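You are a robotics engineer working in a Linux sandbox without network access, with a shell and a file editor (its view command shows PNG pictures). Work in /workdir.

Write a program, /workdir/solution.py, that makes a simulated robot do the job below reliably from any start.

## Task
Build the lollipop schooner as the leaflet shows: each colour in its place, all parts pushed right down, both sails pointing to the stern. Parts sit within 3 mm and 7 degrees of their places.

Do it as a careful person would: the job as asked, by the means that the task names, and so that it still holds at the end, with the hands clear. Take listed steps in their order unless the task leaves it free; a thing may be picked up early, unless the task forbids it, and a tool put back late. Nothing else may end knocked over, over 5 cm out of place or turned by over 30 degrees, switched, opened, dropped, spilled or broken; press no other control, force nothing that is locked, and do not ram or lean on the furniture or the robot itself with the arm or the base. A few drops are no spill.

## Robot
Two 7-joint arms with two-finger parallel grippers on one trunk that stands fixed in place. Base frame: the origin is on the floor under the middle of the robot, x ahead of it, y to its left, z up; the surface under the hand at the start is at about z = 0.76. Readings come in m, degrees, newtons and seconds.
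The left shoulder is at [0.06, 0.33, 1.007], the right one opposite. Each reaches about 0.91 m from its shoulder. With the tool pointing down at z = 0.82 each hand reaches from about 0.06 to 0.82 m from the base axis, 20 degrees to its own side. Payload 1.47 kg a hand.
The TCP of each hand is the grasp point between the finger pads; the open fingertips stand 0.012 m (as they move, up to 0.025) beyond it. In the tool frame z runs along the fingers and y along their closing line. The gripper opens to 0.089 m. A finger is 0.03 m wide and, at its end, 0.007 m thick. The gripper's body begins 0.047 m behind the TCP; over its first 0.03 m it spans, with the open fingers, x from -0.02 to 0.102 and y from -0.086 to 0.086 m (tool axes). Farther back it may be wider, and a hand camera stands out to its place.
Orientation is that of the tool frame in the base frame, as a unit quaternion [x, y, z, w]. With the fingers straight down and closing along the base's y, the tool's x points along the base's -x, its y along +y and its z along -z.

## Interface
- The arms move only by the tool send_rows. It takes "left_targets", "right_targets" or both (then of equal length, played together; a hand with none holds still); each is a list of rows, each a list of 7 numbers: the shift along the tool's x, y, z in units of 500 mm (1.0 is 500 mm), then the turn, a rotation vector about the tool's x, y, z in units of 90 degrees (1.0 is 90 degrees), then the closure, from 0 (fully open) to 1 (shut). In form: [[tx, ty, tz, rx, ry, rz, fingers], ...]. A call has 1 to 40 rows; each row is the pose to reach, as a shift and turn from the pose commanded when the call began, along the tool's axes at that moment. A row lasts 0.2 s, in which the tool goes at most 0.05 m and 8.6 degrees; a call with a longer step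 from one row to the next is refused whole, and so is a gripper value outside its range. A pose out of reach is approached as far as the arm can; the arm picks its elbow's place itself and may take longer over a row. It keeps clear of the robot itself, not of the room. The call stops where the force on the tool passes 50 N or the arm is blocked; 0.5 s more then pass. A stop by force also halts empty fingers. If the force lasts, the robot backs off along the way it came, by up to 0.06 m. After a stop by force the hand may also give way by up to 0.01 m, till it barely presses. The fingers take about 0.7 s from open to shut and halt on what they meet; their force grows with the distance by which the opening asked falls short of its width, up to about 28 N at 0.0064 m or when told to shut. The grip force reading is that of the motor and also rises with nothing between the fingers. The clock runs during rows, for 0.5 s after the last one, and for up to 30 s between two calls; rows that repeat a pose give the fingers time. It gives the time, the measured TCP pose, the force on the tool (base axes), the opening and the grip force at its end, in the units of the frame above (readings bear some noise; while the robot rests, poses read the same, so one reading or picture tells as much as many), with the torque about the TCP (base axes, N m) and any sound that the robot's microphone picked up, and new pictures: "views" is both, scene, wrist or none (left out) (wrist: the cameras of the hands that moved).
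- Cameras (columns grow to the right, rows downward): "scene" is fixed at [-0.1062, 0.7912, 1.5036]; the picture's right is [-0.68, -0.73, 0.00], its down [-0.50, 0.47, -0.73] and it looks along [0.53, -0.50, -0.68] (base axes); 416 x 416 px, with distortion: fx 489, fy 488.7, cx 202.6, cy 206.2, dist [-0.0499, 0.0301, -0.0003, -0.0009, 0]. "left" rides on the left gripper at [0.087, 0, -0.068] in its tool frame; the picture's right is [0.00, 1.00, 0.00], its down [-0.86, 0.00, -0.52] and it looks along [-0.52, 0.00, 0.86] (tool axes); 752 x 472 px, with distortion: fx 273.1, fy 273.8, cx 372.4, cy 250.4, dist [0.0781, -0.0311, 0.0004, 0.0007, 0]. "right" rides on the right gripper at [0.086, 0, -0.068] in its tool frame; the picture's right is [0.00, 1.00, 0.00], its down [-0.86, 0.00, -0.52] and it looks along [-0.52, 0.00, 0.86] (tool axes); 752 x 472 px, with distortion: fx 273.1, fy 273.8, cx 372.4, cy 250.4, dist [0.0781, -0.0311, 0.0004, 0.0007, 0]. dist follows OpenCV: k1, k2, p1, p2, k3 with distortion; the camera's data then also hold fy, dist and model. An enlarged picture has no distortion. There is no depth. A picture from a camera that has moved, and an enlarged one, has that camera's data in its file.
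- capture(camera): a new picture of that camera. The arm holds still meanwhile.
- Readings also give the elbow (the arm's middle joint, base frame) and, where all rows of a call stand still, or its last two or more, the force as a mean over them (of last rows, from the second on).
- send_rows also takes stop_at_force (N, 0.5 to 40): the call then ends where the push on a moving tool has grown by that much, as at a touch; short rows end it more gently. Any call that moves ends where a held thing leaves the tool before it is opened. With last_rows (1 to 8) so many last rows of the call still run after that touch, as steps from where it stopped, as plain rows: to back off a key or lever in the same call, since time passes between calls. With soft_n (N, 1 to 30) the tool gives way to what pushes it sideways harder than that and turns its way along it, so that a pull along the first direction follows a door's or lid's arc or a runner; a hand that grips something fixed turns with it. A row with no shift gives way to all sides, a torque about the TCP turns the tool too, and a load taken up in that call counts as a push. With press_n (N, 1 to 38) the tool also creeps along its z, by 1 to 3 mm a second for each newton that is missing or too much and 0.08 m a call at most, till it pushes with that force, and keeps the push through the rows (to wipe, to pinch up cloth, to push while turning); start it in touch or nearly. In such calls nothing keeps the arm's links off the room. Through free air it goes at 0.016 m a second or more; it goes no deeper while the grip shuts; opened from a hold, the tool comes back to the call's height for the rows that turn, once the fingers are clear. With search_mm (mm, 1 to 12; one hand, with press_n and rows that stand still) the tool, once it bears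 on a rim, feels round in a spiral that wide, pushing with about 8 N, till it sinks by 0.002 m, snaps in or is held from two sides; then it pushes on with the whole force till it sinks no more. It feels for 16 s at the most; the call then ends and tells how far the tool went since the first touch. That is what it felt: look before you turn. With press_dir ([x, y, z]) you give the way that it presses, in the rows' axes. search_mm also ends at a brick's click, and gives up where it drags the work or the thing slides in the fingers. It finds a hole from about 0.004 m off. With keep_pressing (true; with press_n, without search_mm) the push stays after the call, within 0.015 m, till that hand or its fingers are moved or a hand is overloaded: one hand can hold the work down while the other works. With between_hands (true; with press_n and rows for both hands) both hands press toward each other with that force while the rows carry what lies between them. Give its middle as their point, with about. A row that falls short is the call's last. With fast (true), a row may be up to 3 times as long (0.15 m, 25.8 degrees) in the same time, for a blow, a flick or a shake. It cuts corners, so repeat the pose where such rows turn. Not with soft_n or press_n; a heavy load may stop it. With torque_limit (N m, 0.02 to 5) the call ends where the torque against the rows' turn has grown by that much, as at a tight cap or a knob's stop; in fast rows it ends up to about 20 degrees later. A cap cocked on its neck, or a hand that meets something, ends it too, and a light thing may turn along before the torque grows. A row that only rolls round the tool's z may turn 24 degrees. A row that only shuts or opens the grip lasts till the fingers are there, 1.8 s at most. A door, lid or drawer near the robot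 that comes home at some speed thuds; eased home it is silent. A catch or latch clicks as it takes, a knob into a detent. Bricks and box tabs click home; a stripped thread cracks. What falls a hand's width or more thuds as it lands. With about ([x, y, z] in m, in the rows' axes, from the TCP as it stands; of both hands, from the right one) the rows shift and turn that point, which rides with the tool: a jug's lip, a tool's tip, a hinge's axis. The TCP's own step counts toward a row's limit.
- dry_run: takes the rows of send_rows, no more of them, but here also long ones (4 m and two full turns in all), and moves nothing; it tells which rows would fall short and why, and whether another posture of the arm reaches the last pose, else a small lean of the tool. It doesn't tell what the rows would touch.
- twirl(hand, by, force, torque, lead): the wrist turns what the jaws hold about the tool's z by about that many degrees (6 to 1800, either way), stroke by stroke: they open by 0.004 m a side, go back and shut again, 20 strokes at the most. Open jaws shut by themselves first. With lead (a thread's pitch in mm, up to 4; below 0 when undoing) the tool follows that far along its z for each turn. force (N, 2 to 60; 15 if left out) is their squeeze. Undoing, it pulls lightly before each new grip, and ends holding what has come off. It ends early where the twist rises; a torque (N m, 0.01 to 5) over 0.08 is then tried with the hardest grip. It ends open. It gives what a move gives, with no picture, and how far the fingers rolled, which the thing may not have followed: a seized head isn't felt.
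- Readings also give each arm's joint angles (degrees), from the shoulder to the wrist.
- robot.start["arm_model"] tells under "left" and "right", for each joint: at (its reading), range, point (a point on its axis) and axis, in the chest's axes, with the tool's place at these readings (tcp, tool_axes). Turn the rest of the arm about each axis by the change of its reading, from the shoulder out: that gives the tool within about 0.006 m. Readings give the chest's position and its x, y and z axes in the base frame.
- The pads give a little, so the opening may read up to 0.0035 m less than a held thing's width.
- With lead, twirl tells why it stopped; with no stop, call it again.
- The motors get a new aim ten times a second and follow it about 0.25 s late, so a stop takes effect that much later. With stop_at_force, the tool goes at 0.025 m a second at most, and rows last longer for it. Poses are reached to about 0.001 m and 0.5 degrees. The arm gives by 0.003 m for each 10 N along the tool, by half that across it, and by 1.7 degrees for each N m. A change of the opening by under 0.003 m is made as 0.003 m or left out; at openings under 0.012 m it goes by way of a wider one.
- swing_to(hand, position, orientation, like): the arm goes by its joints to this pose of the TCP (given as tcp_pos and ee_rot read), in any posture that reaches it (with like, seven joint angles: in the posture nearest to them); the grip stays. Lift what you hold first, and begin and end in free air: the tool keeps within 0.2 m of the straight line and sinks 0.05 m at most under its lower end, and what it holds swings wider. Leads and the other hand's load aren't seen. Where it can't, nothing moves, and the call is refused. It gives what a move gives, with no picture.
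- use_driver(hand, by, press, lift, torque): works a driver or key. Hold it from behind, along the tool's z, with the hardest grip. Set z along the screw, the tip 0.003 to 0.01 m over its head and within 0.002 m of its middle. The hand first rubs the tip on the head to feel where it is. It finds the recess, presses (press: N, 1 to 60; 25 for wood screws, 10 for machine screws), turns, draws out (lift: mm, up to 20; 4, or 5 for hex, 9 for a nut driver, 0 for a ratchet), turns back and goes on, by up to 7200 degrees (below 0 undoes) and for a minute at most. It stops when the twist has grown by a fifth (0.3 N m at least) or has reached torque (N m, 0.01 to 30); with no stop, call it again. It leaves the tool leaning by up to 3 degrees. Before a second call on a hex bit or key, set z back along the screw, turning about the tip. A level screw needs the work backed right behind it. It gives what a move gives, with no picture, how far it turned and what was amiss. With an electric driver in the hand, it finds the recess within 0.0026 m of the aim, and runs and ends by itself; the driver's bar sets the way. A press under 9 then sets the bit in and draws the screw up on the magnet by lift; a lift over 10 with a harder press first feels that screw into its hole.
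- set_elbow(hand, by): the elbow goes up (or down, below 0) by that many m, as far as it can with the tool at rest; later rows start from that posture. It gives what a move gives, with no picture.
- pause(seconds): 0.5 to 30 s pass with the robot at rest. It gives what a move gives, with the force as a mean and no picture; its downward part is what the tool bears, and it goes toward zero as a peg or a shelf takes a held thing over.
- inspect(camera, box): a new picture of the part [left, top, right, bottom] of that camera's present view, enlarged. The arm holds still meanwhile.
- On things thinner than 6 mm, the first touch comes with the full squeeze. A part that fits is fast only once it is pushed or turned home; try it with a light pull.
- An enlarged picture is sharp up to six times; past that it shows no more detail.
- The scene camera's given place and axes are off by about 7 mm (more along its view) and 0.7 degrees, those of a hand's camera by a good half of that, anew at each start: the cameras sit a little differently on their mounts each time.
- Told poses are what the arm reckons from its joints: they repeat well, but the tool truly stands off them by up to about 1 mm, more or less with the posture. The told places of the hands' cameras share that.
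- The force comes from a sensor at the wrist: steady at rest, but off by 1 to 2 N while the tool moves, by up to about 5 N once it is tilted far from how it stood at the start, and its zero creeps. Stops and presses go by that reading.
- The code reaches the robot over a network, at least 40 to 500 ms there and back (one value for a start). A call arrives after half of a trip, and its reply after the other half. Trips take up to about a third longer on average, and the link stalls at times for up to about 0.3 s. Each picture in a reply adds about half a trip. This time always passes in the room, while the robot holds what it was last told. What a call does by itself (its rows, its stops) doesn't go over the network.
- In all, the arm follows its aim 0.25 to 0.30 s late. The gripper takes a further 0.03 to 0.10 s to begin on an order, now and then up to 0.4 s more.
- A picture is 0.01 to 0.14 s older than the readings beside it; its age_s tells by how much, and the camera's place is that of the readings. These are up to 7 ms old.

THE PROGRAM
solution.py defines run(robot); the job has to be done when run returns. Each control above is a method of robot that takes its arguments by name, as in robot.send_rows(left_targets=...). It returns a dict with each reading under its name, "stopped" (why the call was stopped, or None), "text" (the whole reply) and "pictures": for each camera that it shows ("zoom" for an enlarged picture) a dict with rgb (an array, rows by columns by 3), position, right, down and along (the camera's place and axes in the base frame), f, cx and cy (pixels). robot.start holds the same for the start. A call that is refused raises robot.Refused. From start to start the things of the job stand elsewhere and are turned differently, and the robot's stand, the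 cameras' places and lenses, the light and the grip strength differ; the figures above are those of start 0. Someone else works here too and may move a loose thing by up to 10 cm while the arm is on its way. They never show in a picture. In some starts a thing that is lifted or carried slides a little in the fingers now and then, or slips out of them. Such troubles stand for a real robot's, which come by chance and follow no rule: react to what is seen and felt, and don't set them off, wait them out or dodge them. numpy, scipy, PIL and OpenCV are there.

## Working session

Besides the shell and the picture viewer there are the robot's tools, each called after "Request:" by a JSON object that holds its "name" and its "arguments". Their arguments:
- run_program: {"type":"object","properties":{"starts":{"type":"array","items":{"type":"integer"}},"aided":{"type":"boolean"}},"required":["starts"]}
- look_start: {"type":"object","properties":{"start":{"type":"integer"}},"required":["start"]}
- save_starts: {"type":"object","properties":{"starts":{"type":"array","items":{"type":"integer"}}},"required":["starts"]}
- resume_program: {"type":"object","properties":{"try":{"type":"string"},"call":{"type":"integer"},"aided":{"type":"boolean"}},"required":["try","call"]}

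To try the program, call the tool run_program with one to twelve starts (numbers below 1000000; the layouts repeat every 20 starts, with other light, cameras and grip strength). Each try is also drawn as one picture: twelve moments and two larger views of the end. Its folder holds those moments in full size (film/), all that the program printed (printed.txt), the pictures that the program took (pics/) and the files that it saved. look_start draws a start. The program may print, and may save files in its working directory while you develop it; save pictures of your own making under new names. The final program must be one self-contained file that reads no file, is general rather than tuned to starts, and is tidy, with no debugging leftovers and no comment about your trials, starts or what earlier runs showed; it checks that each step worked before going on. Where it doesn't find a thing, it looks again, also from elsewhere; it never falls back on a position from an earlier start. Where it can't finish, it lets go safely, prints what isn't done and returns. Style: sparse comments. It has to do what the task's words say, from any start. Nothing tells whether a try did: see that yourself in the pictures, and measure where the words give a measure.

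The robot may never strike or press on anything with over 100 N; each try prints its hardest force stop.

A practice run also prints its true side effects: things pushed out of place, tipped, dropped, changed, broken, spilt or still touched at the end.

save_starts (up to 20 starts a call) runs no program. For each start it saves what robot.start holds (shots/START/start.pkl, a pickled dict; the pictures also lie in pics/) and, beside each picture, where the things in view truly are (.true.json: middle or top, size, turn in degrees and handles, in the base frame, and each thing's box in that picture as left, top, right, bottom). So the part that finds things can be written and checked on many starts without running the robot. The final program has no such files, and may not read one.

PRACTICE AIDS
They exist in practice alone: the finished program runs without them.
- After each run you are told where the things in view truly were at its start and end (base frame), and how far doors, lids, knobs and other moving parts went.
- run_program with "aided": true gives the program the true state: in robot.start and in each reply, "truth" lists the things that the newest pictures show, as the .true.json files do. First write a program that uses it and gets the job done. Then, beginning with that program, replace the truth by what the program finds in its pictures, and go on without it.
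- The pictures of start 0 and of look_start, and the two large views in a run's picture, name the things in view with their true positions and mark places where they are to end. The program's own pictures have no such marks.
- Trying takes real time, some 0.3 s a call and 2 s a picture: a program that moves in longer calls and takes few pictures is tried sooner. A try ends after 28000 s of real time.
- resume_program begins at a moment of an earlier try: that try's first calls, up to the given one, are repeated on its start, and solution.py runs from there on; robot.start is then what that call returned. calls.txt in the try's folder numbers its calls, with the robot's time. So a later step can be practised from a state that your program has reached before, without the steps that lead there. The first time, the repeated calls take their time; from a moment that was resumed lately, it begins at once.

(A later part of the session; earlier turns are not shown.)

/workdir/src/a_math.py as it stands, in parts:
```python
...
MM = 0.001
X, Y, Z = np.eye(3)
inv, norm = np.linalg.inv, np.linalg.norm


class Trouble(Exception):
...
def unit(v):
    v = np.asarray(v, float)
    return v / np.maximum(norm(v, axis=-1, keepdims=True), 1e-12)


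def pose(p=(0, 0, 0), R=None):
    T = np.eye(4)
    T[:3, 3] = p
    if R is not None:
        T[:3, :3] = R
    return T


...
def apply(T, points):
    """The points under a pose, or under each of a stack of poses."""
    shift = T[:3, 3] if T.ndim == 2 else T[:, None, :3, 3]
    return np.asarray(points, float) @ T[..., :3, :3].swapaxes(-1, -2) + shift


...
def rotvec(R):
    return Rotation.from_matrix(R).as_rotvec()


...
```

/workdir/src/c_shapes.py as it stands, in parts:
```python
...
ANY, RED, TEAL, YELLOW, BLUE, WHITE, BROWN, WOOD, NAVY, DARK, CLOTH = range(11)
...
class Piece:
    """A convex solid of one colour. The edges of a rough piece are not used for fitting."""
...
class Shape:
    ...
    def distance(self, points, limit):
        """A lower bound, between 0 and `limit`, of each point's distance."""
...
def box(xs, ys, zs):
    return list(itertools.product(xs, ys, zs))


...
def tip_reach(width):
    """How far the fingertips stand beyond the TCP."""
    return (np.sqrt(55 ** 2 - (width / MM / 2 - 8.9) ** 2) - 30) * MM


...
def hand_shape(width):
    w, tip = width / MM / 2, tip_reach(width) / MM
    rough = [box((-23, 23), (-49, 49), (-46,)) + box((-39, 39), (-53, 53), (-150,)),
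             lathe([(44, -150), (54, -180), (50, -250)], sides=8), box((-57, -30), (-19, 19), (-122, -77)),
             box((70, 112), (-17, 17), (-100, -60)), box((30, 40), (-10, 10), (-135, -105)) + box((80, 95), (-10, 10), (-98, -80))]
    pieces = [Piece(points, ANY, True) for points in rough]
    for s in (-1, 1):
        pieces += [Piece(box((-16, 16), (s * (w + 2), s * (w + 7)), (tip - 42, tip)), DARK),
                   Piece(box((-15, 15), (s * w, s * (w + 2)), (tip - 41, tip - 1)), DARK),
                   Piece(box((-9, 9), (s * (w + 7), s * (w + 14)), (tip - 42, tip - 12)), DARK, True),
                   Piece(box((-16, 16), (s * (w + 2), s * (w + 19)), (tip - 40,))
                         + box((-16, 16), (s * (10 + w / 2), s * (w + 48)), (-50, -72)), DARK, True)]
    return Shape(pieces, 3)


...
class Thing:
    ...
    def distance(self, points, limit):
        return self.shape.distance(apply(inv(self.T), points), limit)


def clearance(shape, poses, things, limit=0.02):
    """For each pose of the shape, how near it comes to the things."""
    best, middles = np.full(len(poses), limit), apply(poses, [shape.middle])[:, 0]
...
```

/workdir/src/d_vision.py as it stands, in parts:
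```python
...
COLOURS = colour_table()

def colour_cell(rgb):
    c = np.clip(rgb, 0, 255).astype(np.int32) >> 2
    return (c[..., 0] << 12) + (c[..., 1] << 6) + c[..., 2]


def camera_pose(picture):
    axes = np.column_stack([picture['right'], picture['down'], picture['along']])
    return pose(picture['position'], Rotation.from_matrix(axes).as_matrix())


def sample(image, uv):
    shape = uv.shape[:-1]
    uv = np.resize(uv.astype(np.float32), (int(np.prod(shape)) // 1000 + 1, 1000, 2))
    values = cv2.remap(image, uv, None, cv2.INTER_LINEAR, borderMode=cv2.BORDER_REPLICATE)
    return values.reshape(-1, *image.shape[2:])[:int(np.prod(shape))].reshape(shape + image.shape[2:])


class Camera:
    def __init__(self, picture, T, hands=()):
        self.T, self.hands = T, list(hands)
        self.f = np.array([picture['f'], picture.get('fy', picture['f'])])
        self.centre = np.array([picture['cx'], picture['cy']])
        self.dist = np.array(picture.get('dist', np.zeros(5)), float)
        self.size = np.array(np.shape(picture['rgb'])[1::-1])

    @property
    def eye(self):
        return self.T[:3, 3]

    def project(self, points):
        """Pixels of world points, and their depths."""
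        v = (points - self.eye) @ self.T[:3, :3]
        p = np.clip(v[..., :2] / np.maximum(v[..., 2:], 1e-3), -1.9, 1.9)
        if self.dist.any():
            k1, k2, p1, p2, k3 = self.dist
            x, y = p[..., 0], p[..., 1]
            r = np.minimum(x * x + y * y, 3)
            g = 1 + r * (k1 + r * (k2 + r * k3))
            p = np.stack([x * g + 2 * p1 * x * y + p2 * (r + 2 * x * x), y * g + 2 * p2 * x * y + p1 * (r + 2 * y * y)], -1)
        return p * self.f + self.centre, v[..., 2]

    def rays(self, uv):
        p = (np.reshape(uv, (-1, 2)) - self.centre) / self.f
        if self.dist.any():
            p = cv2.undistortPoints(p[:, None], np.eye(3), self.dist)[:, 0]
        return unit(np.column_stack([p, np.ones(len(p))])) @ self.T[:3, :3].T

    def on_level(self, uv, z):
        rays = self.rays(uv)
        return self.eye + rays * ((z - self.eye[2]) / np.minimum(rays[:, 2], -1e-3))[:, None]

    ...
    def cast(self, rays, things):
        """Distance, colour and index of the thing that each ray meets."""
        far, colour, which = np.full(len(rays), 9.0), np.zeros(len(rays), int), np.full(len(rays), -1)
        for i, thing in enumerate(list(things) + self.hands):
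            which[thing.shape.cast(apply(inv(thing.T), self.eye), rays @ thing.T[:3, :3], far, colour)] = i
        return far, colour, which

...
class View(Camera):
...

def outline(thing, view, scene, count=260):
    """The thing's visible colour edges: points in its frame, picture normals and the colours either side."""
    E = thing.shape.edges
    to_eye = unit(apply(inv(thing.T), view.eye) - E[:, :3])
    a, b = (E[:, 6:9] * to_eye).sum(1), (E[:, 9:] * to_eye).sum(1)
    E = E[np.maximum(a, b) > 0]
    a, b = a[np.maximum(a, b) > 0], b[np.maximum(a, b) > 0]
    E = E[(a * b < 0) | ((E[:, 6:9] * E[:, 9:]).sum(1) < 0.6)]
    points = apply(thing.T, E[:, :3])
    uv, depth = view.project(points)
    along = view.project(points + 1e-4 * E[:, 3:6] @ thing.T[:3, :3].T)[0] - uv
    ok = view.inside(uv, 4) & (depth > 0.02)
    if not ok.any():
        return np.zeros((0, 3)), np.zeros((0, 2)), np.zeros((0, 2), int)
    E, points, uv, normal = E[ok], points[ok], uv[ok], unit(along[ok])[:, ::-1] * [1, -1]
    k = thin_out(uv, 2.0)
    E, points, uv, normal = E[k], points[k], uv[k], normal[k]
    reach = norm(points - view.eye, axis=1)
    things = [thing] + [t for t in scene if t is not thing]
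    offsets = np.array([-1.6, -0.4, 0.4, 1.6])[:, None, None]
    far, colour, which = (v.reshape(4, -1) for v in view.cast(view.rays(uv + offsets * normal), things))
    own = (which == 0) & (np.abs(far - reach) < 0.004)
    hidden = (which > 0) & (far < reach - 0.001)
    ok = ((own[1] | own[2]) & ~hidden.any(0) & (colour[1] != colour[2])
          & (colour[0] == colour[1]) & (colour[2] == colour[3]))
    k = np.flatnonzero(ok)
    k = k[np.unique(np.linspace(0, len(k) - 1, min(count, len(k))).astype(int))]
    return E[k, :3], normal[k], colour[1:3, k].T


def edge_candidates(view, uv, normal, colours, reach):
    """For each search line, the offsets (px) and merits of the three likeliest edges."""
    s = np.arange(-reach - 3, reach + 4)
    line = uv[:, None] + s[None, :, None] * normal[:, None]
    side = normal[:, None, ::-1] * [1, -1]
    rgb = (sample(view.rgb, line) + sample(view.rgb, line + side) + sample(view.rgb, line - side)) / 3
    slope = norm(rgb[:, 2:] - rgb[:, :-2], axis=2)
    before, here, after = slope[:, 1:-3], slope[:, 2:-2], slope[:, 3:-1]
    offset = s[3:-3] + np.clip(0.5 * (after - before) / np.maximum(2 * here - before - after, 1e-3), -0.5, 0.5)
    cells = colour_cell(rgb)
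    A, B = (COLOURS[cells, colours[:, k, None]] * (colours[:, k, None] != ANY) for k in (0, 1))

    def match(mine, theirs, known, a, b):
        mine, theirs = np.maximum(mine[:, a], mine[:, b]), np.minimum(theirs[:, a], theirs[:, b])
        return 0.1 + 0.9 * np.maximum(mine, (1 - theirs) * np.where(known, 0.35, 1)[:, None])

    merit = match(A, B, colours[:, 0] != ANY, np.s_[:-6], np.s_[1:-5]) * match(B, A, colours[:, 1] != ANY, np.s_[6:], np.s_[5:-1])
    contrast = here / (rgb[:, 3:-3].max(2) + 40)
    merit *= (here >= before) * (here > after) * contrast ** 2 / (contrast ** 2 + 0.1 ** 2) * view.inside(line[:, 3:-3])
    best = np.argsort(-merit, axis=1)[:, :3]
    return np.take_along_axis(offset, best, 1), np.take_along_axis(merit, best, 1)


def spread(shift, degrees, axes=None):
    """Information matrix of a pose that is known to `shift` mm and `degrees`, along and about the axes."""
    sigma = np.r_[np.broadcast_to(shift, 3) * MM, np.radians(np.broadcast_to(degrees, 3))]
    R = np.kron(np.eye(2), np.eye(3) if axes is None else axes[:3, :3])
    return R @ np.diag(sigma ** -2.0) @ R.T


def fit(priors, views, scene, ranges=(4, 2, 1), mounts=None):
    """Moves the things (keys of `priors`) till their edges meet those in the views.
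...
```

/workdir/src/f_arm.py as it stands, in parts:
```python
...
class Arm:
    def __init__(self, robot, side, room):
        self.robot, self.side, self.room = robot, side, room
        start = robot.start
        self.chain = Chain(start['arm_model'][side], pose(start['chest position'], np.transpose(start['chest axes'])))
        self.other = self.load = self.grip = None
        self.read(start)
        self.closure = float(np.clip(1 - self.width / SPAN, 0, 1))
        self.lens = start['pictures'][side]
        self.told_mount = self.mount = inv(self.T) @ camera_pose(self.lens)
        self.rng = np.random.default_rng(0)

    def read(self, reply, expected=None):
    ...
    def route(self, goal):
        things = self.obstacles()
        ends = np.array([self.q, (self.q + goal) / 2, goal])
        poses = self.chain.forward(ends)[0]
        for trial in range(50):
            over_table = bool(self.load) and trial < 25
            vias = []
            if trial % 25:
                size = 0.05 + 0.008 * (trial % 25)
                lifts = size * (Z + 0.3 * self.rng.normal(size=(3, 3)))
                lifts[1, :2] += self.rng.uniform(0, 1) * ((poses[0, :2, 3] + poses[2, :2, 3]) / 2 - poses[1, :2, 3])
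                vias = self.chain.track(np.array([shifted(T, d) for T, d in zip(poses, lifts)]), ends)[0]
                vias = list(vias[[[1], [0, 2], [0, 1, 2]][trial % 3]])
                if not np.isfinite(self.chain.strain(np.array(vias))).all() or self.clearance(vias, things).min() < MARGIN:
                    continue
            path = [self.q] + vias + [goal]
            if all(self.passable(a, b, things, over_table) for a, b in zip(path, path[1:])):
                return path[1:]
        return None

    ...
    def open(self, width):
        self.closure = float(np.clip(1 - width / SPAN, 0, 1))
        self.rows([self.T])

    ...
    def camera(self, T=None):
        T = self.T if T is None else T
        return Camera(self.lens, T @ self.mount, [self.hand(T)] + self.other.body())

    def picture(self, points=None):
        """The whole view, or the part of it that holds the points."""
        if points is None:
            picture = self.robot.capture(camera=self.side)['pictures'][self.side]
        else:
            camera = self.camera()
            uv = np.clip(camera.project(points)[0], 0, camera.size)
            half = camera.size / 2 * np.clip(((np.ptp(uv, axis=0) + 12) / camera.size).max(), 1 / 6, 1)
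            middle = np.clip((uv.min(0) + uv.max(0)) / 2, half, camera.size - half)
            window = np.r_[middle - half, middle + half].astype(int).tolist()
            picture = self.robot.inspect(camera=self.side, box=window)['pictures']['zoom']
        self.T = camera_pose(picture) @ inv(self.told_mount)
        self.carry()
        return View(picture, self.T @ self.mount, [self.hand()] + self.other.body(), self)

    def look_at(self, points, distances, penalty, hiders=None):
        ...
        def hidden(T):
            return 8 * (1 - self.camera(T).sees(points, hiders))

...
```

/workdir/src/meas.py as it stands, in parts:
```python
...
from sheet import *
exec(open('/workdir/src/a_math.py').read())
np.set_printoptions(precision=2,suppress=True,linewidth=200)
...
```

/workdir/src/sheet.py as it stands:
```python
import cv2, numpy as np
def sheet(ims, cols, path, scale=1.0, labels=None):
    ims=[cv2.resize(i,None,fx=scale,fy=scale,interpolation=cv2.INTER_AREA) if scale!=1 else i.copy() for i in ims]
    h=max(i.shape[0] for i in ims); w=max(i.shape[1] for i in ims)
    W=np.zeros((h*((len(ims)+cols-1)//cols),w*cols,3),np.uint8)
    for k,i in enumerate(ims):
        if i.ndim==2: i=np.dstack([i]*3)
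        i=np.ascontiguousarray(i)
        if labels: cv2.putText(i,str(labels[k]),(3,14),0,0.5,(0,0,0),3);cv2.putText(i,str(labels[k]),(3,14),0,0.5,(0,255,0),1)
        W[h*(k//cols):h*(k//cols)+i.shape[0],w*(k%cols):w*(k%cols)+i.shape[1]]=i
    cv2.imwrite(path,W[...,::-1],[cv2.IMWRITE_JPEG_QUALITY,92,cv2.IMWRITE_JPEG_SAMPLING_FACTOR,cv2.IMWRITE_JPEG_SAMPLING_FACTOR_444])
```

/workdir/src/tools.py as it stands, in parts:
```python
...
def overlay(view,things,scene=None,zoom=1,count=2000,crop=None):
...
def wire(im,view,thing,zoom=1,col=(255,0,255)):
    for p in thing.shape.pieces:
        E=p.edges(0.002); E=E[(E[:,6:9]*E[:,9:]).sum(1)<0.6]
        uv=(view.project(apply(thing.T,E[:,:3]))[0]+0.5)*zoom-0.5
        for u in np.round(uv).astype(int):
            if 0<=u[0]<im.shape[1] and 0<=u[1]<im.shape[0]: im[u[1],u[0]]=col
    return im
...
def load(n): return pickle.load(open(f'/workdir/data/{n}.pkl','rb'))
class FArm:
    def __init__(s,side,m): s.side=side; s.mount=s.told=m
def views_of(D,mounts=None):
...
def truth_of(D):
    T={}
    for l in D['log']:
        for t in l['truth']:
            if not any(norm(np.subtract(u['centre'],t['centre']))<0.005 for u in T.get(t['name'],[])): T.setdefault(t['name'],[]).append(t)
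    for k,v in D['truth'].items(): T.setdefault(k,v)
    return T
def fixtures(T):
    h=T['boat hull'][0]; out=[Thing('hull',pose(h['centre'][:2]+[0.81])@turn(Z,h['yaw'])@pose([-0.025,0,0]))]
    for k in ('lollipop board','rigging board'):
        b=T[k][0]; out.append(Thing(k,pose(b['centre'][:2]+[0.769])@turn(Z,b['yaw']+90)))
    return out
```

View /workdir/v/a.jpg

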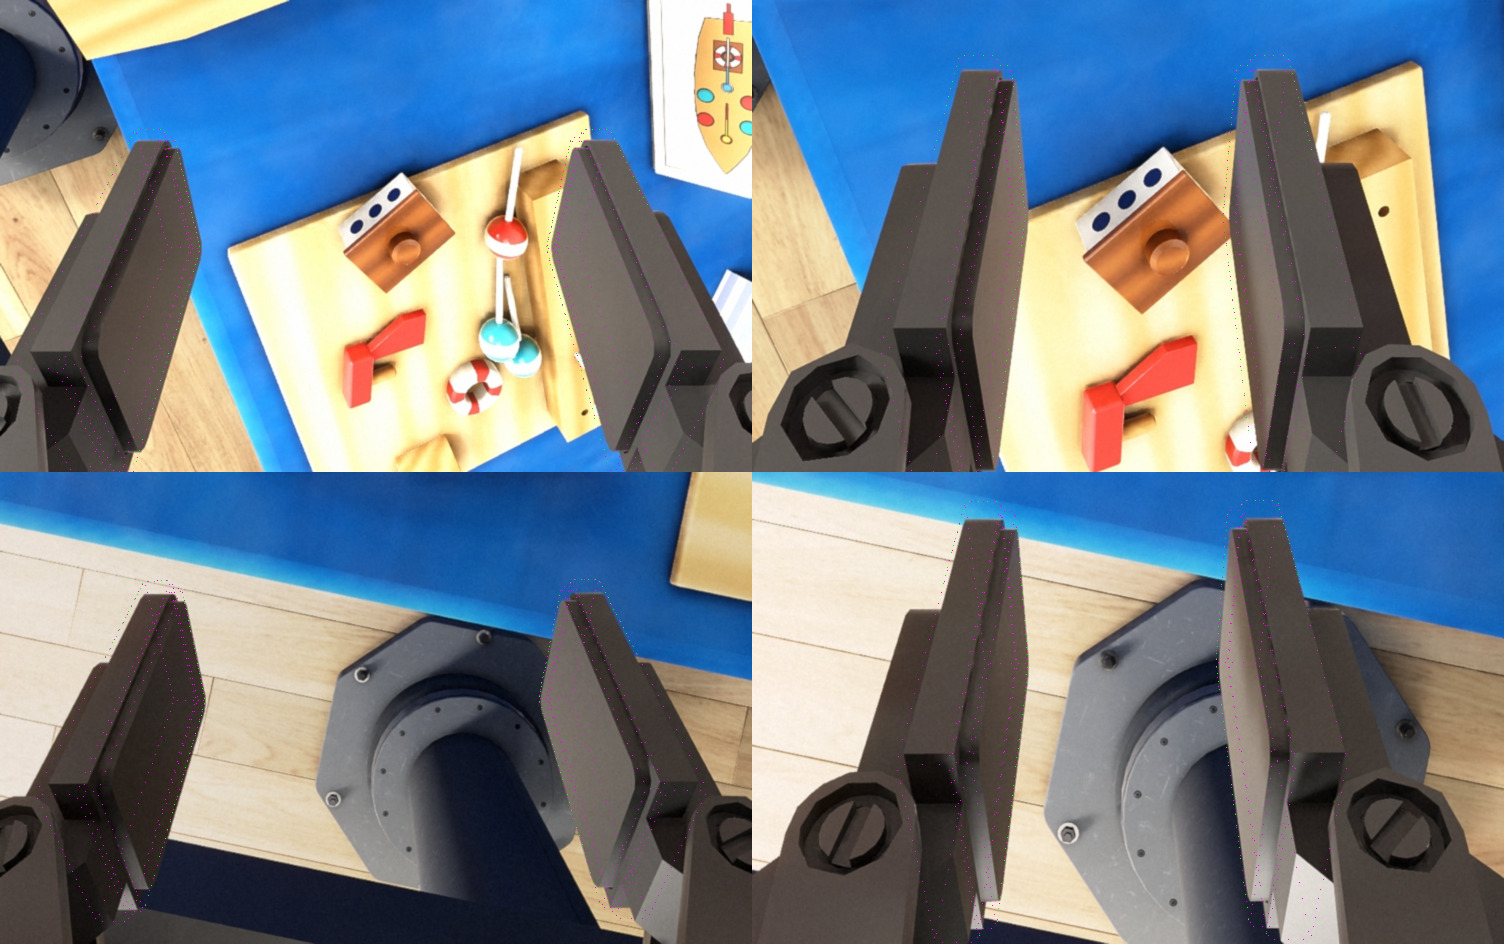

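```bash
cd /workdir; cat > /tmp/a.py <<'E'
exec(open('/workdir/src/tools.py').read())
C=pickle.load(open('data/cal.pkl','rb'))
VV=[]
for n in range(20,40):
    arms,V=views_of(load(n),C[n]['mounts']); VV+=[v for v in V if v.name[:3]=='fin']
def fingers(width,a=15,t=-1,pad=14.3,pt=0.7,th=2,ft=7):
    w,tip=width/MM/2,tip_reach(width)/MM+t; P=[]
    for s in (-1,1):
        P+=[Piece(box((-a,a),(s*(w+th),s*(w+ft)),(tip-41,tip)),DARK),Piece(box((-pad,pad),(s*w,s*(w+th)),(tip-39,tip-pt)),DARK),
            Piece(box((-12, 12), (s * (w + ft), s * (w + 14)), (tip - 42, tip - 16)), DARK, True),
            Piece(box((-17, 17), (s * (w + 2), s * (w + 22)), (tip - 28,))+ box((-17, 17), (s * (10 + w / 2), s * (w + 48)), (-50, -72)), DARK, True)]
    return Shape(P,3)
for kw in [dict(),dict(a=15.5,pad=15),dict(a=15,pad=14,t=-0.5),dict(a=14.5,pad=14,t=-0.5),dict(th=1.6,ft=6.5),dict(th=2,ft=6.5)]:
    R=[]
    for v in VV:
        w=float(v.name[4:]); h=Thing('h',v.l['T'],fingers(w,**kw)); v.hands=[]
        fit({h:spread(2,0.02)},[v],[],(3,2,1,0.5))
        R.append(np.r_[(inv(v.l['T'])@h.T)[:3,3]*1e3,h.support,v.l['w']*1e3-w*1e3,np.sqrt(np.diag(h.covariance)[:3])*1e3])
    R=np.array(R); print(kw); print(' 70:',R[::2].mean(0),R[::2].std(0)[:5]); print(' 30:',R[1::2].mean(0),R[1::2].std(0)[:5],'diff',(R[::2]-R[1::2]).std(0)[:3])
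E
python3 /tmp/a.py
```

```text
{}
 70: [-0.27  0.45  0.02  0.67  0.    0.1   0.06  0.14] [0.87 0.38 0.76 0.05 0.37]
 30: [ 0.03  0.46 -0.62  0.66 -0.01  0.11  0.06  0.2 ] [1.12 0.38 1.35 0.06 0.36] diff [0.42 0.03 0.77]
{'a': 15.5, 'pad': 15}
 70: [0.18 0.45 0.03 0.74 0.   0.09 0.06 0.14] [0.61 0.38 0.76 0.04 0.37]
 30: [ 0.17  0.46 -0.78  0.66 -0.01  0.12  0.07  0.2 ] [0.8  0.37 1.21 0.05 0.36] diff [0.32 0.03 0.86]
{'a': 15, 'pad': 14, 't': -0.5}
 70: [-0.79  0.45 -0.45  0.67  0.    0.1   0.07  0.14] [0.7  0.38 0.79 0.04 0.37]
 30: [-0.2   0.46 -1.03  0.66 -0.01  0.11  0.06  0.2 ] [1.18 0.38 1.43 0.07 0.36] diff [0.67 0.04 0.84]
{'a': 14.5, 'pad': 14, 't': -0.5}
 70: [-0.64  0.45 -0.32  0.65  0.    0.1   0.07  0.14] [0.67 0.38 0.77 0.04 0.37]
 30: [ 0.1   0.46 -0.78  0.62 -0.01  0.12  0.07  0.21] [1.22 0.38 1.42 0.06 0.36] diff [0.73 0.04 0.83]
{'th': 1.6, 'ft': 6.5}
 70: [-0.61  0.45 -0.08  0.65  0.    0.1   0.07  0.14] [0.67 0.38 0.78 0.04 0.37]
 30: [ 0.01  0.47 -0.31  0.57 -0.01  0.13  0.07  0.22] [1.4  0.38 1.35 0.05 0.36] diff [0.97 0.05 0.84]
{'th': 2, 'ft': 6.5}
 70: [-0.6   0.45 -0.03  0.65  0.    0.1   0.07  0.14] [0.69 0.38 0.78 0.04 0.37]
 30: [-0.03  0.47 -0.36  0.59 -0.01  0.13  0.07  0.22] [1.39 0.38 1.37 0.05 0.36] diff [0.95 0.05 0.8 ]
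```

```bash
cd /workdir; cat > /tmp/a.py <<'E'
exec(open('/workdir/src/tools.py').read())
for f in sorted(glob.glob('runs/*/pics'))[:16]:
    P=[]
    for j in sorted(glob.glob(f+'/*.json')):
        if 'true' in j or 'scene' in j: continue
        d=json.load(open(j))
        if 'position' not in d: continue
        d['fn']=j; P.append(d)
    cnt=0
    for a,b in itertools.combinations(P,2):
        if norm(np.subtract(a['position'],b['position']))<1e-4 and (a['f']>300)!=(b['f']>300) and cnt<2:
            if a['f']>300: a,b=b,a
            for d in (a,b): d['rgb']=cv2.imread(d['fn'][:-4]+'png')[...,::-1]
            A,B=View(a,camera_pose(a)),View(b,camera_pose(b))
            uv=np.indices((472,752))[::-1].reshape(2,-1).T
            W=sample(A.rgb,A.project(B.eye+B.rays(uv))[0]).reshape(472,752,3)
            s=b['f']/a['f']; g=lambda im:cv2.GaussianBlur(im[...,0],(0,0),1)
            M=np.eye(2,3,dtype='float32'); 
            try: cc,M=cv2.findTransformECC(cv2.GaussianBlur(B.rgb[...,0],(0,0),s/2),W[...,0].copy(),M,cv2.MOTION_TRANSLATION)
            except Exception: continue
            print(b['fn'],round(s,2),round(cc,3),M[:,2]/s,a['cx'],a['cy']); cnt+=1
C=pickle.load(open('data/cal.pkl','rb'))
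R=[]
for n in C:
    arms,V=views_of(load(n))
    for k,a in arms.items(): d=inv(a.told)@C[n]['mounts'][k]; R.append(np.r_[d[:3,3]*1e3,np.degrees(rotvec(d[:3,:3]))])
print(np.mean(R,0),np.std(R,0))
E
python3 /tmp/a.py
```

```text
runs/003_start0/pics/011_zoom.json 1.6 0.987 [-0.28 -0.62] 372.4 250.4
runs/003_start0/pics/056_zoom.json 3.77 0.922 [-0.56 -0.33] 372.4 250.4
runs/004_start0/pics/037_zoom.json 5.84 0.975 [-0.14 -0.39] 372.4 250.4
runs/004_start0/pics/042_zoom.json 4.07 0.964 [-0.4  -0.72] 372.4 250.4
runs/007_start0/pics/010_zoom.json 6.09 0.879 [-0.76 -0.56] 372.4 250.4
runs/007_start0/pics/034_zoom.json 2.78 0.962 [-0.25 -0.2 ] 372.4 250.4
runs/014_start0/pics/028_zoom.json 2.71 0.99 [-0.45 -0.45] 372.4 250.4
[-0.31  0.88  0.98  0.01 -0.03 -0.1 ] [2.69 1.87 3.89 0.2  0.25 0.23]
```

```bash
cd /workdir; sed -i "s/self.centre = np.array(\[picture\['cx'\], picture\['cy'\]\])/self.centre = np.array([picture['cx'], picture['cy']]) - 0.5/" src/d_vision.py
cat > src/cal.py <<'E'
exec(open('/workdir/src/tools.py').read())
out={}; S=[]; M=[]
for n in range(20,40):
    D=load(n); T=truth_of(D); arms,V=views_of(D); F=fixtures(T); F0=[f.T for f in F]
    V=[v for v in V if v.name[:3] not in ('fin','lea')]
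    fit({f:spread([2,2,0.2],[0.05,0.05,0.5]) for f in F},V,F,(14,9,5,3,2,1.5),{a:spread(5,0.4) for a in arms.values()})
    for a in arms.values(): d=inv(a.told)@a.mount; M.append(np.r_[d[:3,3]*1e3,np.degrees(rotvec(d[:3,:3]))])
    sl=np.array([np.r_[(v.T[:3,3]-(v.l['T']@v.arm.mount)[:3,3])*1e3] for v in V])
    S.append(np.r_[[f.support for f in F],sl.std(),np.concatenate([(inv(a)@f.T)[:2,3]*1e3 for a,f in zip(F0,F)])])
    out[n]=dict(mounts={k:a.mount for k,a in arms.items()},F=[f.T for f in F],V={(v.name,v.arm.side):v.T for v in V})
print(np.mean(S,0),np.std(S,0)); print(np.mean(M,0),np.std(M,0))
pickle.dump(out,open('/workdir/data/cal.pkl','wb'))
E
python3 src/cal.py
cat > /tmp/b.py <<'E'
exec(open('/workdir/src/tools.py').read())
C=pickle.load(open('data/cal.pkl','rb')); ims=[]
def cal_views(n):
    D=load(n); arms,V=views_of(D,C[n]['mounts'])
    for v in V: v.T=C[n]['V'].get((v.name,v.arm.side),v.T)
    F=fixtures(truth_of(D))
    for f,T in zip(F,C[n]['F']): f.T=T
    return V,F
V,F=cal_views(31)
for v in V:
    if v.name in ('lol1','lol2','rig0','rig3') or v.name=='hull0':
        t=F[dict(h=0,l=1,r=2)[v.name[0]]]; z=1 if v.name[0]=='h' else 2
        im=wire(overlay(v,[t],F,z),v,t,z)
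        c=(v.project(t.middle)[0]+.5)*z-.5
        ims.append(cv2.getRectSubPix(im,(752,520),tuple(np.round(c)+.5)))
sheet(ims,2,'/workdir/v/a.jpg',1)
E
python3 /tmp/b.py
```

```text
[ 0.81  0.74  0.83  0.57  0.08 -0.13 -0.41 -0.15 -0.47  0.38] [0.02 0.02 0.02 0.11 0.65 0.66 0.74 0.7  0.78 0.7 ]
[-0.65  0.64  1.08  0.06 -0.06 -0.08] [2.69 1.89 3.89 0.19 0.25 0.22]
```

View /workdir/v/a.jpg

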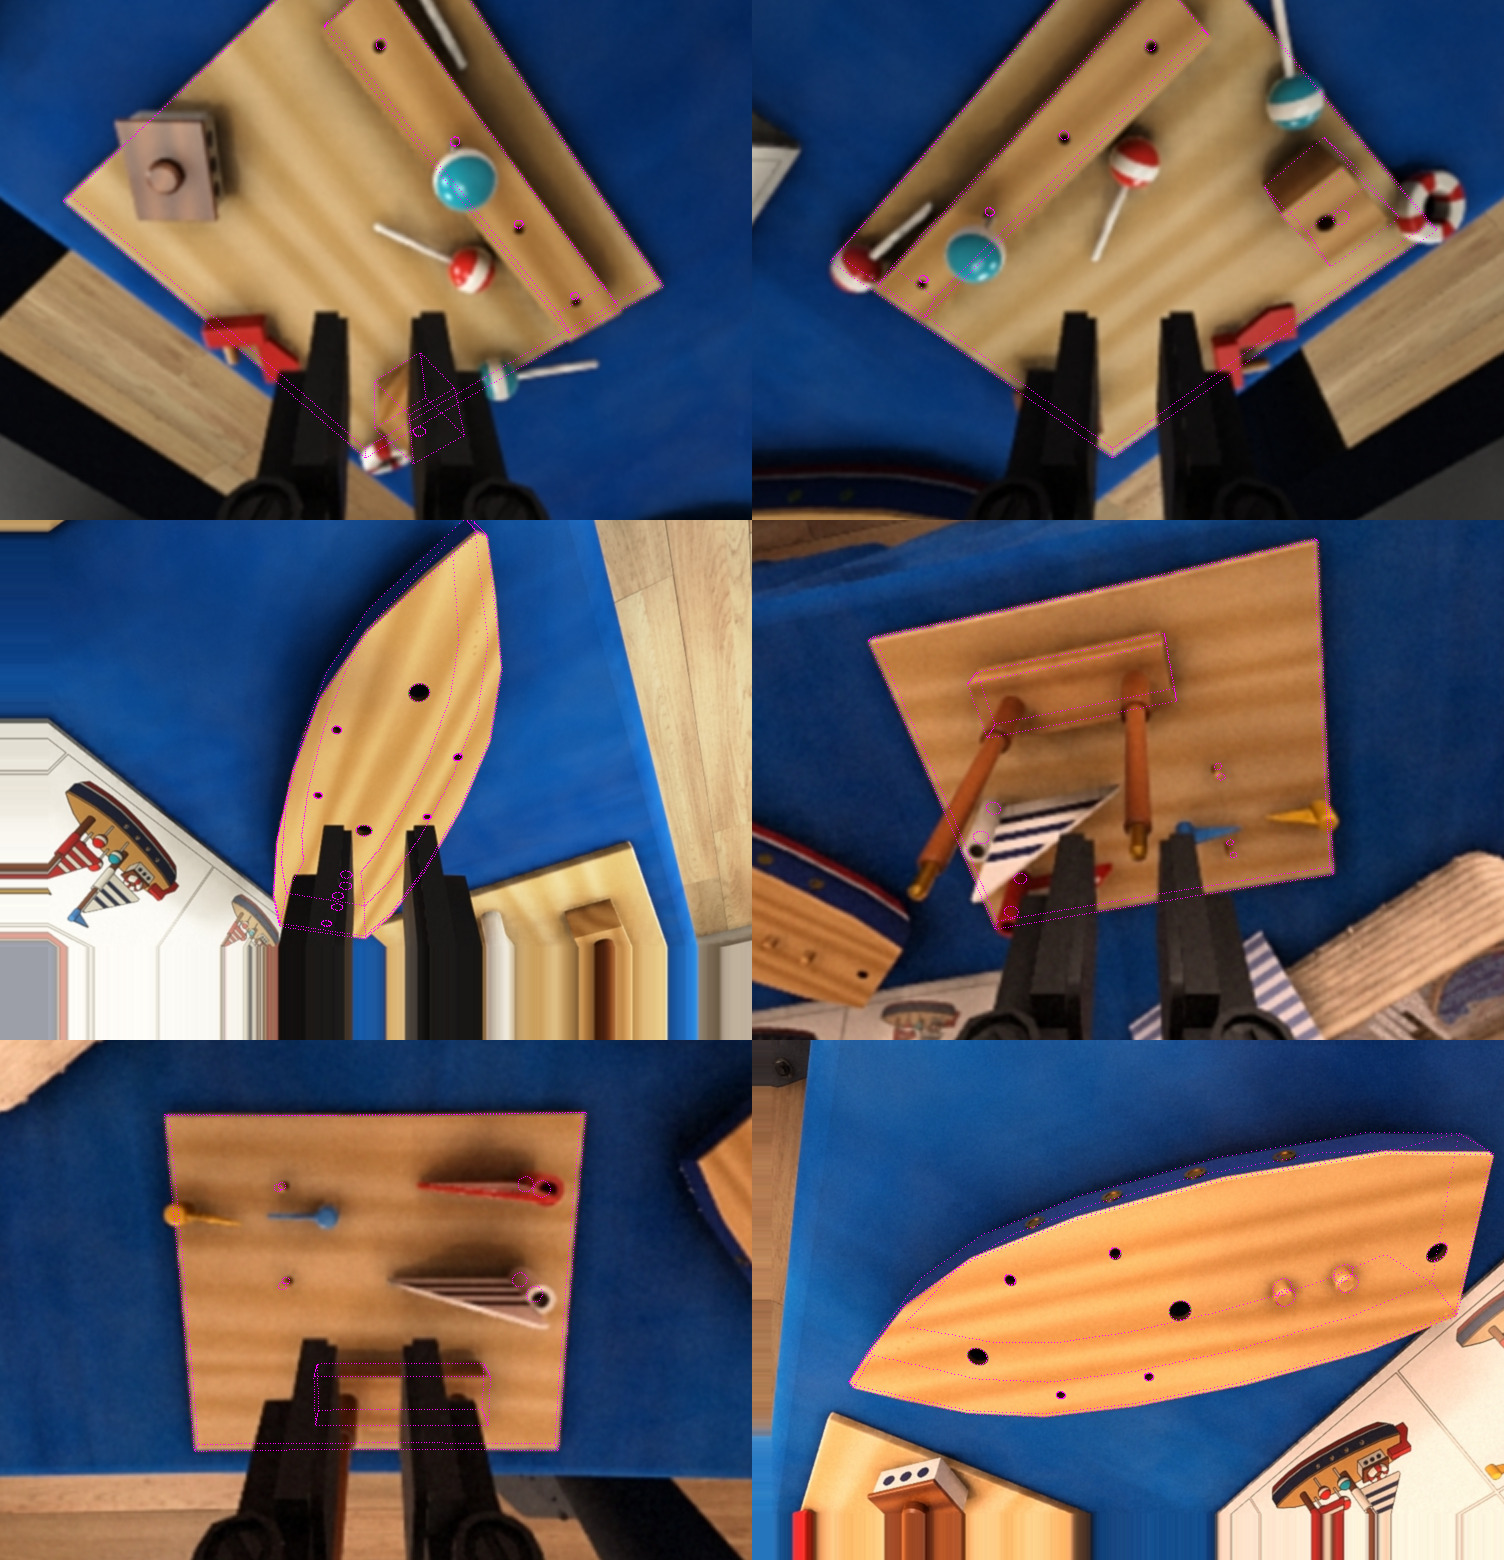

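```bash
cd /workdir; cat >> src/tools.py <<'E'
def cal_views(n):
    C=pickle.load(open('/workdir/data/cal.pkl','rb'))[n]
    D=load(n); arms,V=views_of(D,C['mounts'])
    for v in V: v.T=C['V'].get((v.name,v.arm.side),v.T)
    T=truth_of(D); F=fixtures(T)
    for f,t in zip(F,C['F']): f.T=t
    return V,F,T
E
cat > /tmp/b.py <<'E'
exec(open('/workdir/src/tools.py').read())
for n in (20,22,25,30,31,36):
    V,F,T=cal_views(n)
    for side in ('left','right'):
        s=''
        for v in V:
            if v.arm.side!=side or v.name in('leaf','lol3','rig3','fing0.07','lol1','rig1'): continue
            uv=np.indices((59,94))[::-1].reshape(2,-1).T*8+3
            far,col,wh=v.cast(v.rays(uv),F); rgb=v.rgb[uv[:,1],uv[:,0]]
            P=v.on_level(uv,0.76); d=np.min([f.distance(P,0.1) for f in F],0)
            cl=(wh<0)&(d>0.01)&(d<0.05)&(rgb[:,2]>rgb[:,0]*2)
            if (col==WOOD).sum()>20 and cl.sum()>5: s+=f' {v.name[:4]} {np.median(rgb[col==WOOD],0).astype(int)}{np.median(rgb[cl],0).astype(int)}'
        print(n,side[0],s)
E
python3 /tmp/b.py
```

```text
20 l  over [178 134  80][ 15  52 110] rig0 [203 152  91][ 21  70 139] rig2 [193 146  89][ 14  52 110] hull [254 237 164][ 31  97 182] hull [252 225 152][ 33 103 193] fing [253 229 163][ 32 114 207]
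20 r  over [192 148  90][ 15  61 127] lol0 [196 152  92][ 16  65 133] lol2 [195 153  95][ 15  60 127] hull [254 241 155][ 28  97 187] hull [254 242 167][ 33 108 205] fing [253 228 153][ 30 114 211]
22 l  over [164 124  71][11 47 98] rig0 [170 129  73][ 16  56 114] rig2 [203 156  95][ 16  59 119] hull [254 249 180][ 37 118 209] hull [254 242 168][ 35 122 215]
22 r  over [181 132  74][ 13  53 105] lol0 [154 111  61][ 9 43 87] lol2 [165 121  71][10 45 89] hull [145 101  51][ 9 39 82] hull [216 174 102][ 19  72 131]
25 l  over [143  96  47][11 38 74] rig0 [153 102  49][12 41 80] rig2 [169 119  64][11 42 81] hull [220 171  92][ 19  59 110] hull [208 152  80][ 18  67 120] fing [215 180 105][ 20  71 125]
25 r  over [163 118  62][14 50 96] lol0 [182 134  69][ 13  55 106] lol2 [174 127  72][11 46 90] hull [233 194 108][ 20  70 129] hull [232 179 100][ 20  73 137] fing [222 174  98][ 26  91 161]
30 l  over [165 112  61][12 41 86] rig0 [190 127  68][ 19  54 108] rig2 [206 143  82][15 49 98] hull [254 238 162][ 36 104 184] hull [254 243 160][ 37 110 194]
30 r  over [207 151  89][ 17  60 122] lol0 [188 136  81][ 14  55 112] lol2 [184 137  84][11 45 93] hull [225 192 122][ 23  83 155] hull [254 228 153][ 30  97 180]
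31 l  over [185 117  63][17 49 96] rig0 [168 105  56][15 44 88] rig2 [205 132  74][17 50 98] hull [251 166  91][ 23  72 132] hull [253 171  95][ 25  74 134] fing [237 164  97][ 27  71 131]
31 r  over [178 135  82][ 15  58 118] lol0 [188 139  82][ 14  58 119] lol2 [163 126  77][10 46 99] hull [221 172 103][ 17  67 134] hull [215 169 101][ 18  71 139] fing [153 121  73][ 7 39 86]
36 l  over [198 149  83][ 15  57 110] rig0 [200 148  81][ 17  60 116] rig2 [183 137  78][12 47 94] hull [227 179 101][ 18  68 128] hull [225 174  98][ 21  78 144] fing [218 164  90][ 16  61 118]
36 r  over [162 118  64][11 42 84] lol0 [188 139  75][ 14  54 103] lol2 [160 117  68][11 45 89] hull [240 184 102][ 19  73 136] hull [218 168  93][ 18  69 126]
```

```bash
cd /workdir; python3 - <<'E'
s=open('src/d_vision.py').read()
i=s.index('def colour_cell('); j=s.index('def outline(')
s=s[:i]+'''def camera_pose(picture):
    axes = np.column_stack([picture['right'], picture['down'], picture['along']])
    return pose(picture['position'], Rotation.from_matrix(axes).as_matrix())


def lens_of(picture):
    """Camera matrix and distortion."""
    f, fy = picture['f'], picture.get('fy', picture['f'])
    K = np.array([[f, 0, picture['cx'] - 0.5], [0, fy, picture['cy'] - 0.5], [0, 0, 1]])
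    return K, np.array(picture.get('dist', np.zeros(5)), float)


def sample(image, uv):
    shape, count = uv.shape[:-1], uv.size // 2
    uv = np.resize(uv.astype(np.float32), (count // 1000 + 1, 1000, 2))
    values = cv2.remap(image, uv, None, cv2.INTER_LINEAR, borderMode=cv2.BORDER_REPLICATE)
    return values.reshape(-1, *image.shape[2:])[:count].reshape(shape + image.shape[2:])


class Camera:
    """A pinhole camera that sees a little less than the real one, and the robot's parts before it."""

    def __init__(self, picture, T, hands=()):
        self.T, self.hands = T, list(hands)
        K, dist = lens_of(picture)
        self.f, self.centre = K.diagonal()[:2] * (1.05 if dist.any() else 1), K[:2, 2]
        self.size = np.array(np.shape(picture['rgb'])[1::-1])

    @property
    def eye(self):
        return self.T[:3, 3]

    def project(self, points):
        """Pixels of world points, and their depths."""
        v = (points - self.eye) @ self.T[:3, :3]
        return v[..., :2] / np.maximum(v[..., 2:], 1e-3) * self.f + self.centre, v[..., 2]

    def rays(self, uv):
        p = (np.reshape(uv, (-1, 2)) - self.centre) / self.f
        return unit(np.column_stack([p, np.ones(len(p))])) @ self.T[:3, :3].T

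    def inside(self, uv, margin=2):
        return ((uv > margin) & (uv < self.size - 1 - margin)).all(-1)

    def cast(self, rays, things):
        """Distance, colour and index of the thing that each ray meets."""
        far, colour, which = np.full(len(rays), 9.0), np.zeros(len(rays), int), np.full(len(rays), -1)
        for i, thing in enumerate(list(things) + self.hands):
            which[thing.cast(self.eye, rays, far, colour)] = i
        return far, colour, which

    def sees(self, points, things, margin=25):
        """Which of the points are in the picture and not hidden."""
        uv, depth = self.project(points)
        far = self.cast(unit(points - self.eye), things)[0]
        return self.inside(uv, margin) & (depth > 0.04) & (far > norm(points - self.eye, axis=1) - 2 * MM)


class View(Camera):
    def __init__(self, picture, T, hands, arm):
        super().__init__(picture, T, hands)
        self.arm = arm
        K, dist = lens_of(picture)
        plain = np.vstack([np.column_stack([np.diag(self.f), self.centre]), Z])
        maps = cv2.initUndistortRectifyMap(K, dist, None, plain, self.size.tolist(), cv2.CV_32FC1)
        rgb = cv2.remap(np.asarray(picture['rgb'], np.float32), *maps, cv2.INTER_CUBIC, borderMode=cv2.BORDER_REPLICATE)
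        self.rgb = cv2.GaussianBlur(rgb, (0, 0), 0.6)

    def cells(self, rgb):
        """Rows of COLOURS, once the camera's colour cast is taken out."""
        c = np.clip(np.maximum(rgb * self.arm.balance, 4 * rgb - 765), 0, 255).astype(np.int32) >> 2
        return (c[..., 0] << 12) + (c[..., 1] << 6) + c[..., 2]


'''+s[j:]
s=s.replace("cells = colour_cell(rgb)","cells = view.cells(rgb)")
open('src/d_vision.py','w').write(s)

s=open('src/c_shapes.py').read()
s=s.replace("""        return self.shape.distance(apply(inv(self.T), points), limit)
""","""        return self.shape.distance(apply(inv(self.T), points), limit)

    def cast(self, origin, rays, far, colour):
        return self.shape.cast(apply(inv(self.T), origin), rays @ self.T[:3, :3], far, colour)
""")
s=s.replace("(np.sqrt(55 ** 2 - (width / MM / 2 - 8.9) ** 2) - 30) * MM","(np.sqrt(55 ** 2 - (width / MM / 2 - 8.9) ** 2) - 31.2) * MM")
s=s.replace("box((-16, 16), (s * (w + 2), s * (w + 7)), (tip - 42, tip))","box((-15.5, 15.5), (s * (w + 2), s * (w + 7)), (tip - 41, tip))")
s=s.replace("(s * w, s * (w + 2)), (tip - 41, tip - 1))","(s * w, s * (w + 2)), (tip - 39, tip - 0.7))")
open('src/c_shapes.py','w').write(s)

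s=open('src/f_arm.py').read()
s=s.replace("""            camera = self.camera()
            uv = np.clip(camera.project(points)[0], 0, camera.size)
            half = camera.size / 2 * np.clip(((np.ptp(uv, axis=0) + 12) / camera.size).max(), 1 / 6, 1)
            middle = np.clip((uv.min(0) + uv.max(0)) / 2, half, camera.size - half)
""","""            size, local = self.camera().size, apply(inv(self.T @ self.mount), points)
            local = np.clip(local / np.maximum(local[:, 2:], 1e-3), -1.4, 1.4)
            uv = np.clip(cv2.projectPoints(local, 0 * Z, 0 * Z, *lens_of(self.lens))[0][:, 0], 0, size)
            half = size / 2 * np.clip(((np.ptp(uv, axis=0) + 12) / size).max(), 1 / 6, 1)
            middle = np.clip((uv.min(0) + uv.max(0)) / 2, half, size - half)
""")
s=s.replace("self.camera(T).sees(points, hiders))","self.camera(T).sees(points, hiders).mean())")
s=s.replace("        self.rng = np.random.default_rng(0)\n","        self.balance = np.ones(3, np.float32)\n").replace("self.rng.","RNG.")
open('src/f_arm.py','w').write(s)
s=open('src/a_math.py').read()
s=s.replace("inv, norm = np.linalg.inv, np.linalg.norm\n","inv, norm = np.linalg.inv, np.linalg.norm\nRNG = np.random.default_rng(0)\n")
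open('src/a_math.py','w').write(s)
s=open('src/tools.py').read()
s=s.replace("s.side=side; s.mount=s.told=m","s.side=side; s.mount=s.told=m; s.balance=np.ones(3,'float32')")
open('src/tools.py','w').write(s)
E
python3 src/cal.py
cat > /tmp/b.py <<'E'
exec(open('/workdir/src/tools.py').read())
# mean rectified pictures of the boards at several heights
def rect(v,T,z,res=0.5):
    g=np.mgrid[-125:125:res,140:-140:-res]; P=apply(T,np.stack([g[0],g[1],0*g[0]+z],-1)*MM); uv=v.project(P)[0]
    far=v.cast(unit(P[::8,::8].reshape(-1,3)-v.eye),[])[0].reshape(P[::8,::8].shape[:2])
    ok=v.inside(uv)&(cv2.resize((far>5).astype('float32'),uv.shape[1::-1])>0.99)
    im=sample(v.rgb,uv); return np.where(ok[...,None],im/np.median(im[ok][:,1])*140,np.nan)
acc={(1,22):[],(1,42):[],(2,22):[],(2,0):[]}
for n in range(20,40,1):
    V,F,T=cal_views(n)
    for v in V:
        for (k,z) in acc:
            if v.name[:3]==('lol','rig')[k-1] and v.name[3] in '0123'[n%2::2]: acc[k,z].append(rect(v,F[k].T,z).astype('float16'))
ims=[]
for k,a in acc.items():
    im=np.nanmedian(np.array(a,'float32'),0); im=np.clip((im-60)*1.7,0,255).astype('uint8')
    for x in range(-120,121,20): im[(x+125)*2,::4]=(0,255,0); cv2.putText(im,str(x),(0,(x+125)*2),0,0.35,(255,255,255))
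    for y in range(-120,121,20): im[::4,(140-y)*2]=(0,255,0); cv2.putText(im,str(y),((140-y)*2-8,495),0,0.35,(255,255,255))
    ims.append(im)
sheet(ims,2,'/workdir/v/a.jpg',1.2,list(acc))
E
python3 /tmp/b.py 2>&1 | tail -3
```

```text
[ 0.81  0.74  0.83  0.61  0.08 -0.11 -0.38 -0.16 -0.47  0.38] [0.02 0.02 0.02 0.12 0.66 0.67 0.76 0.72 0.77 0.7 ]
[-0.66  0.63  1.08  0.05 -0.06 -0.08] [2.66 1.91 3.89 0.2  0.25 0.22]
```

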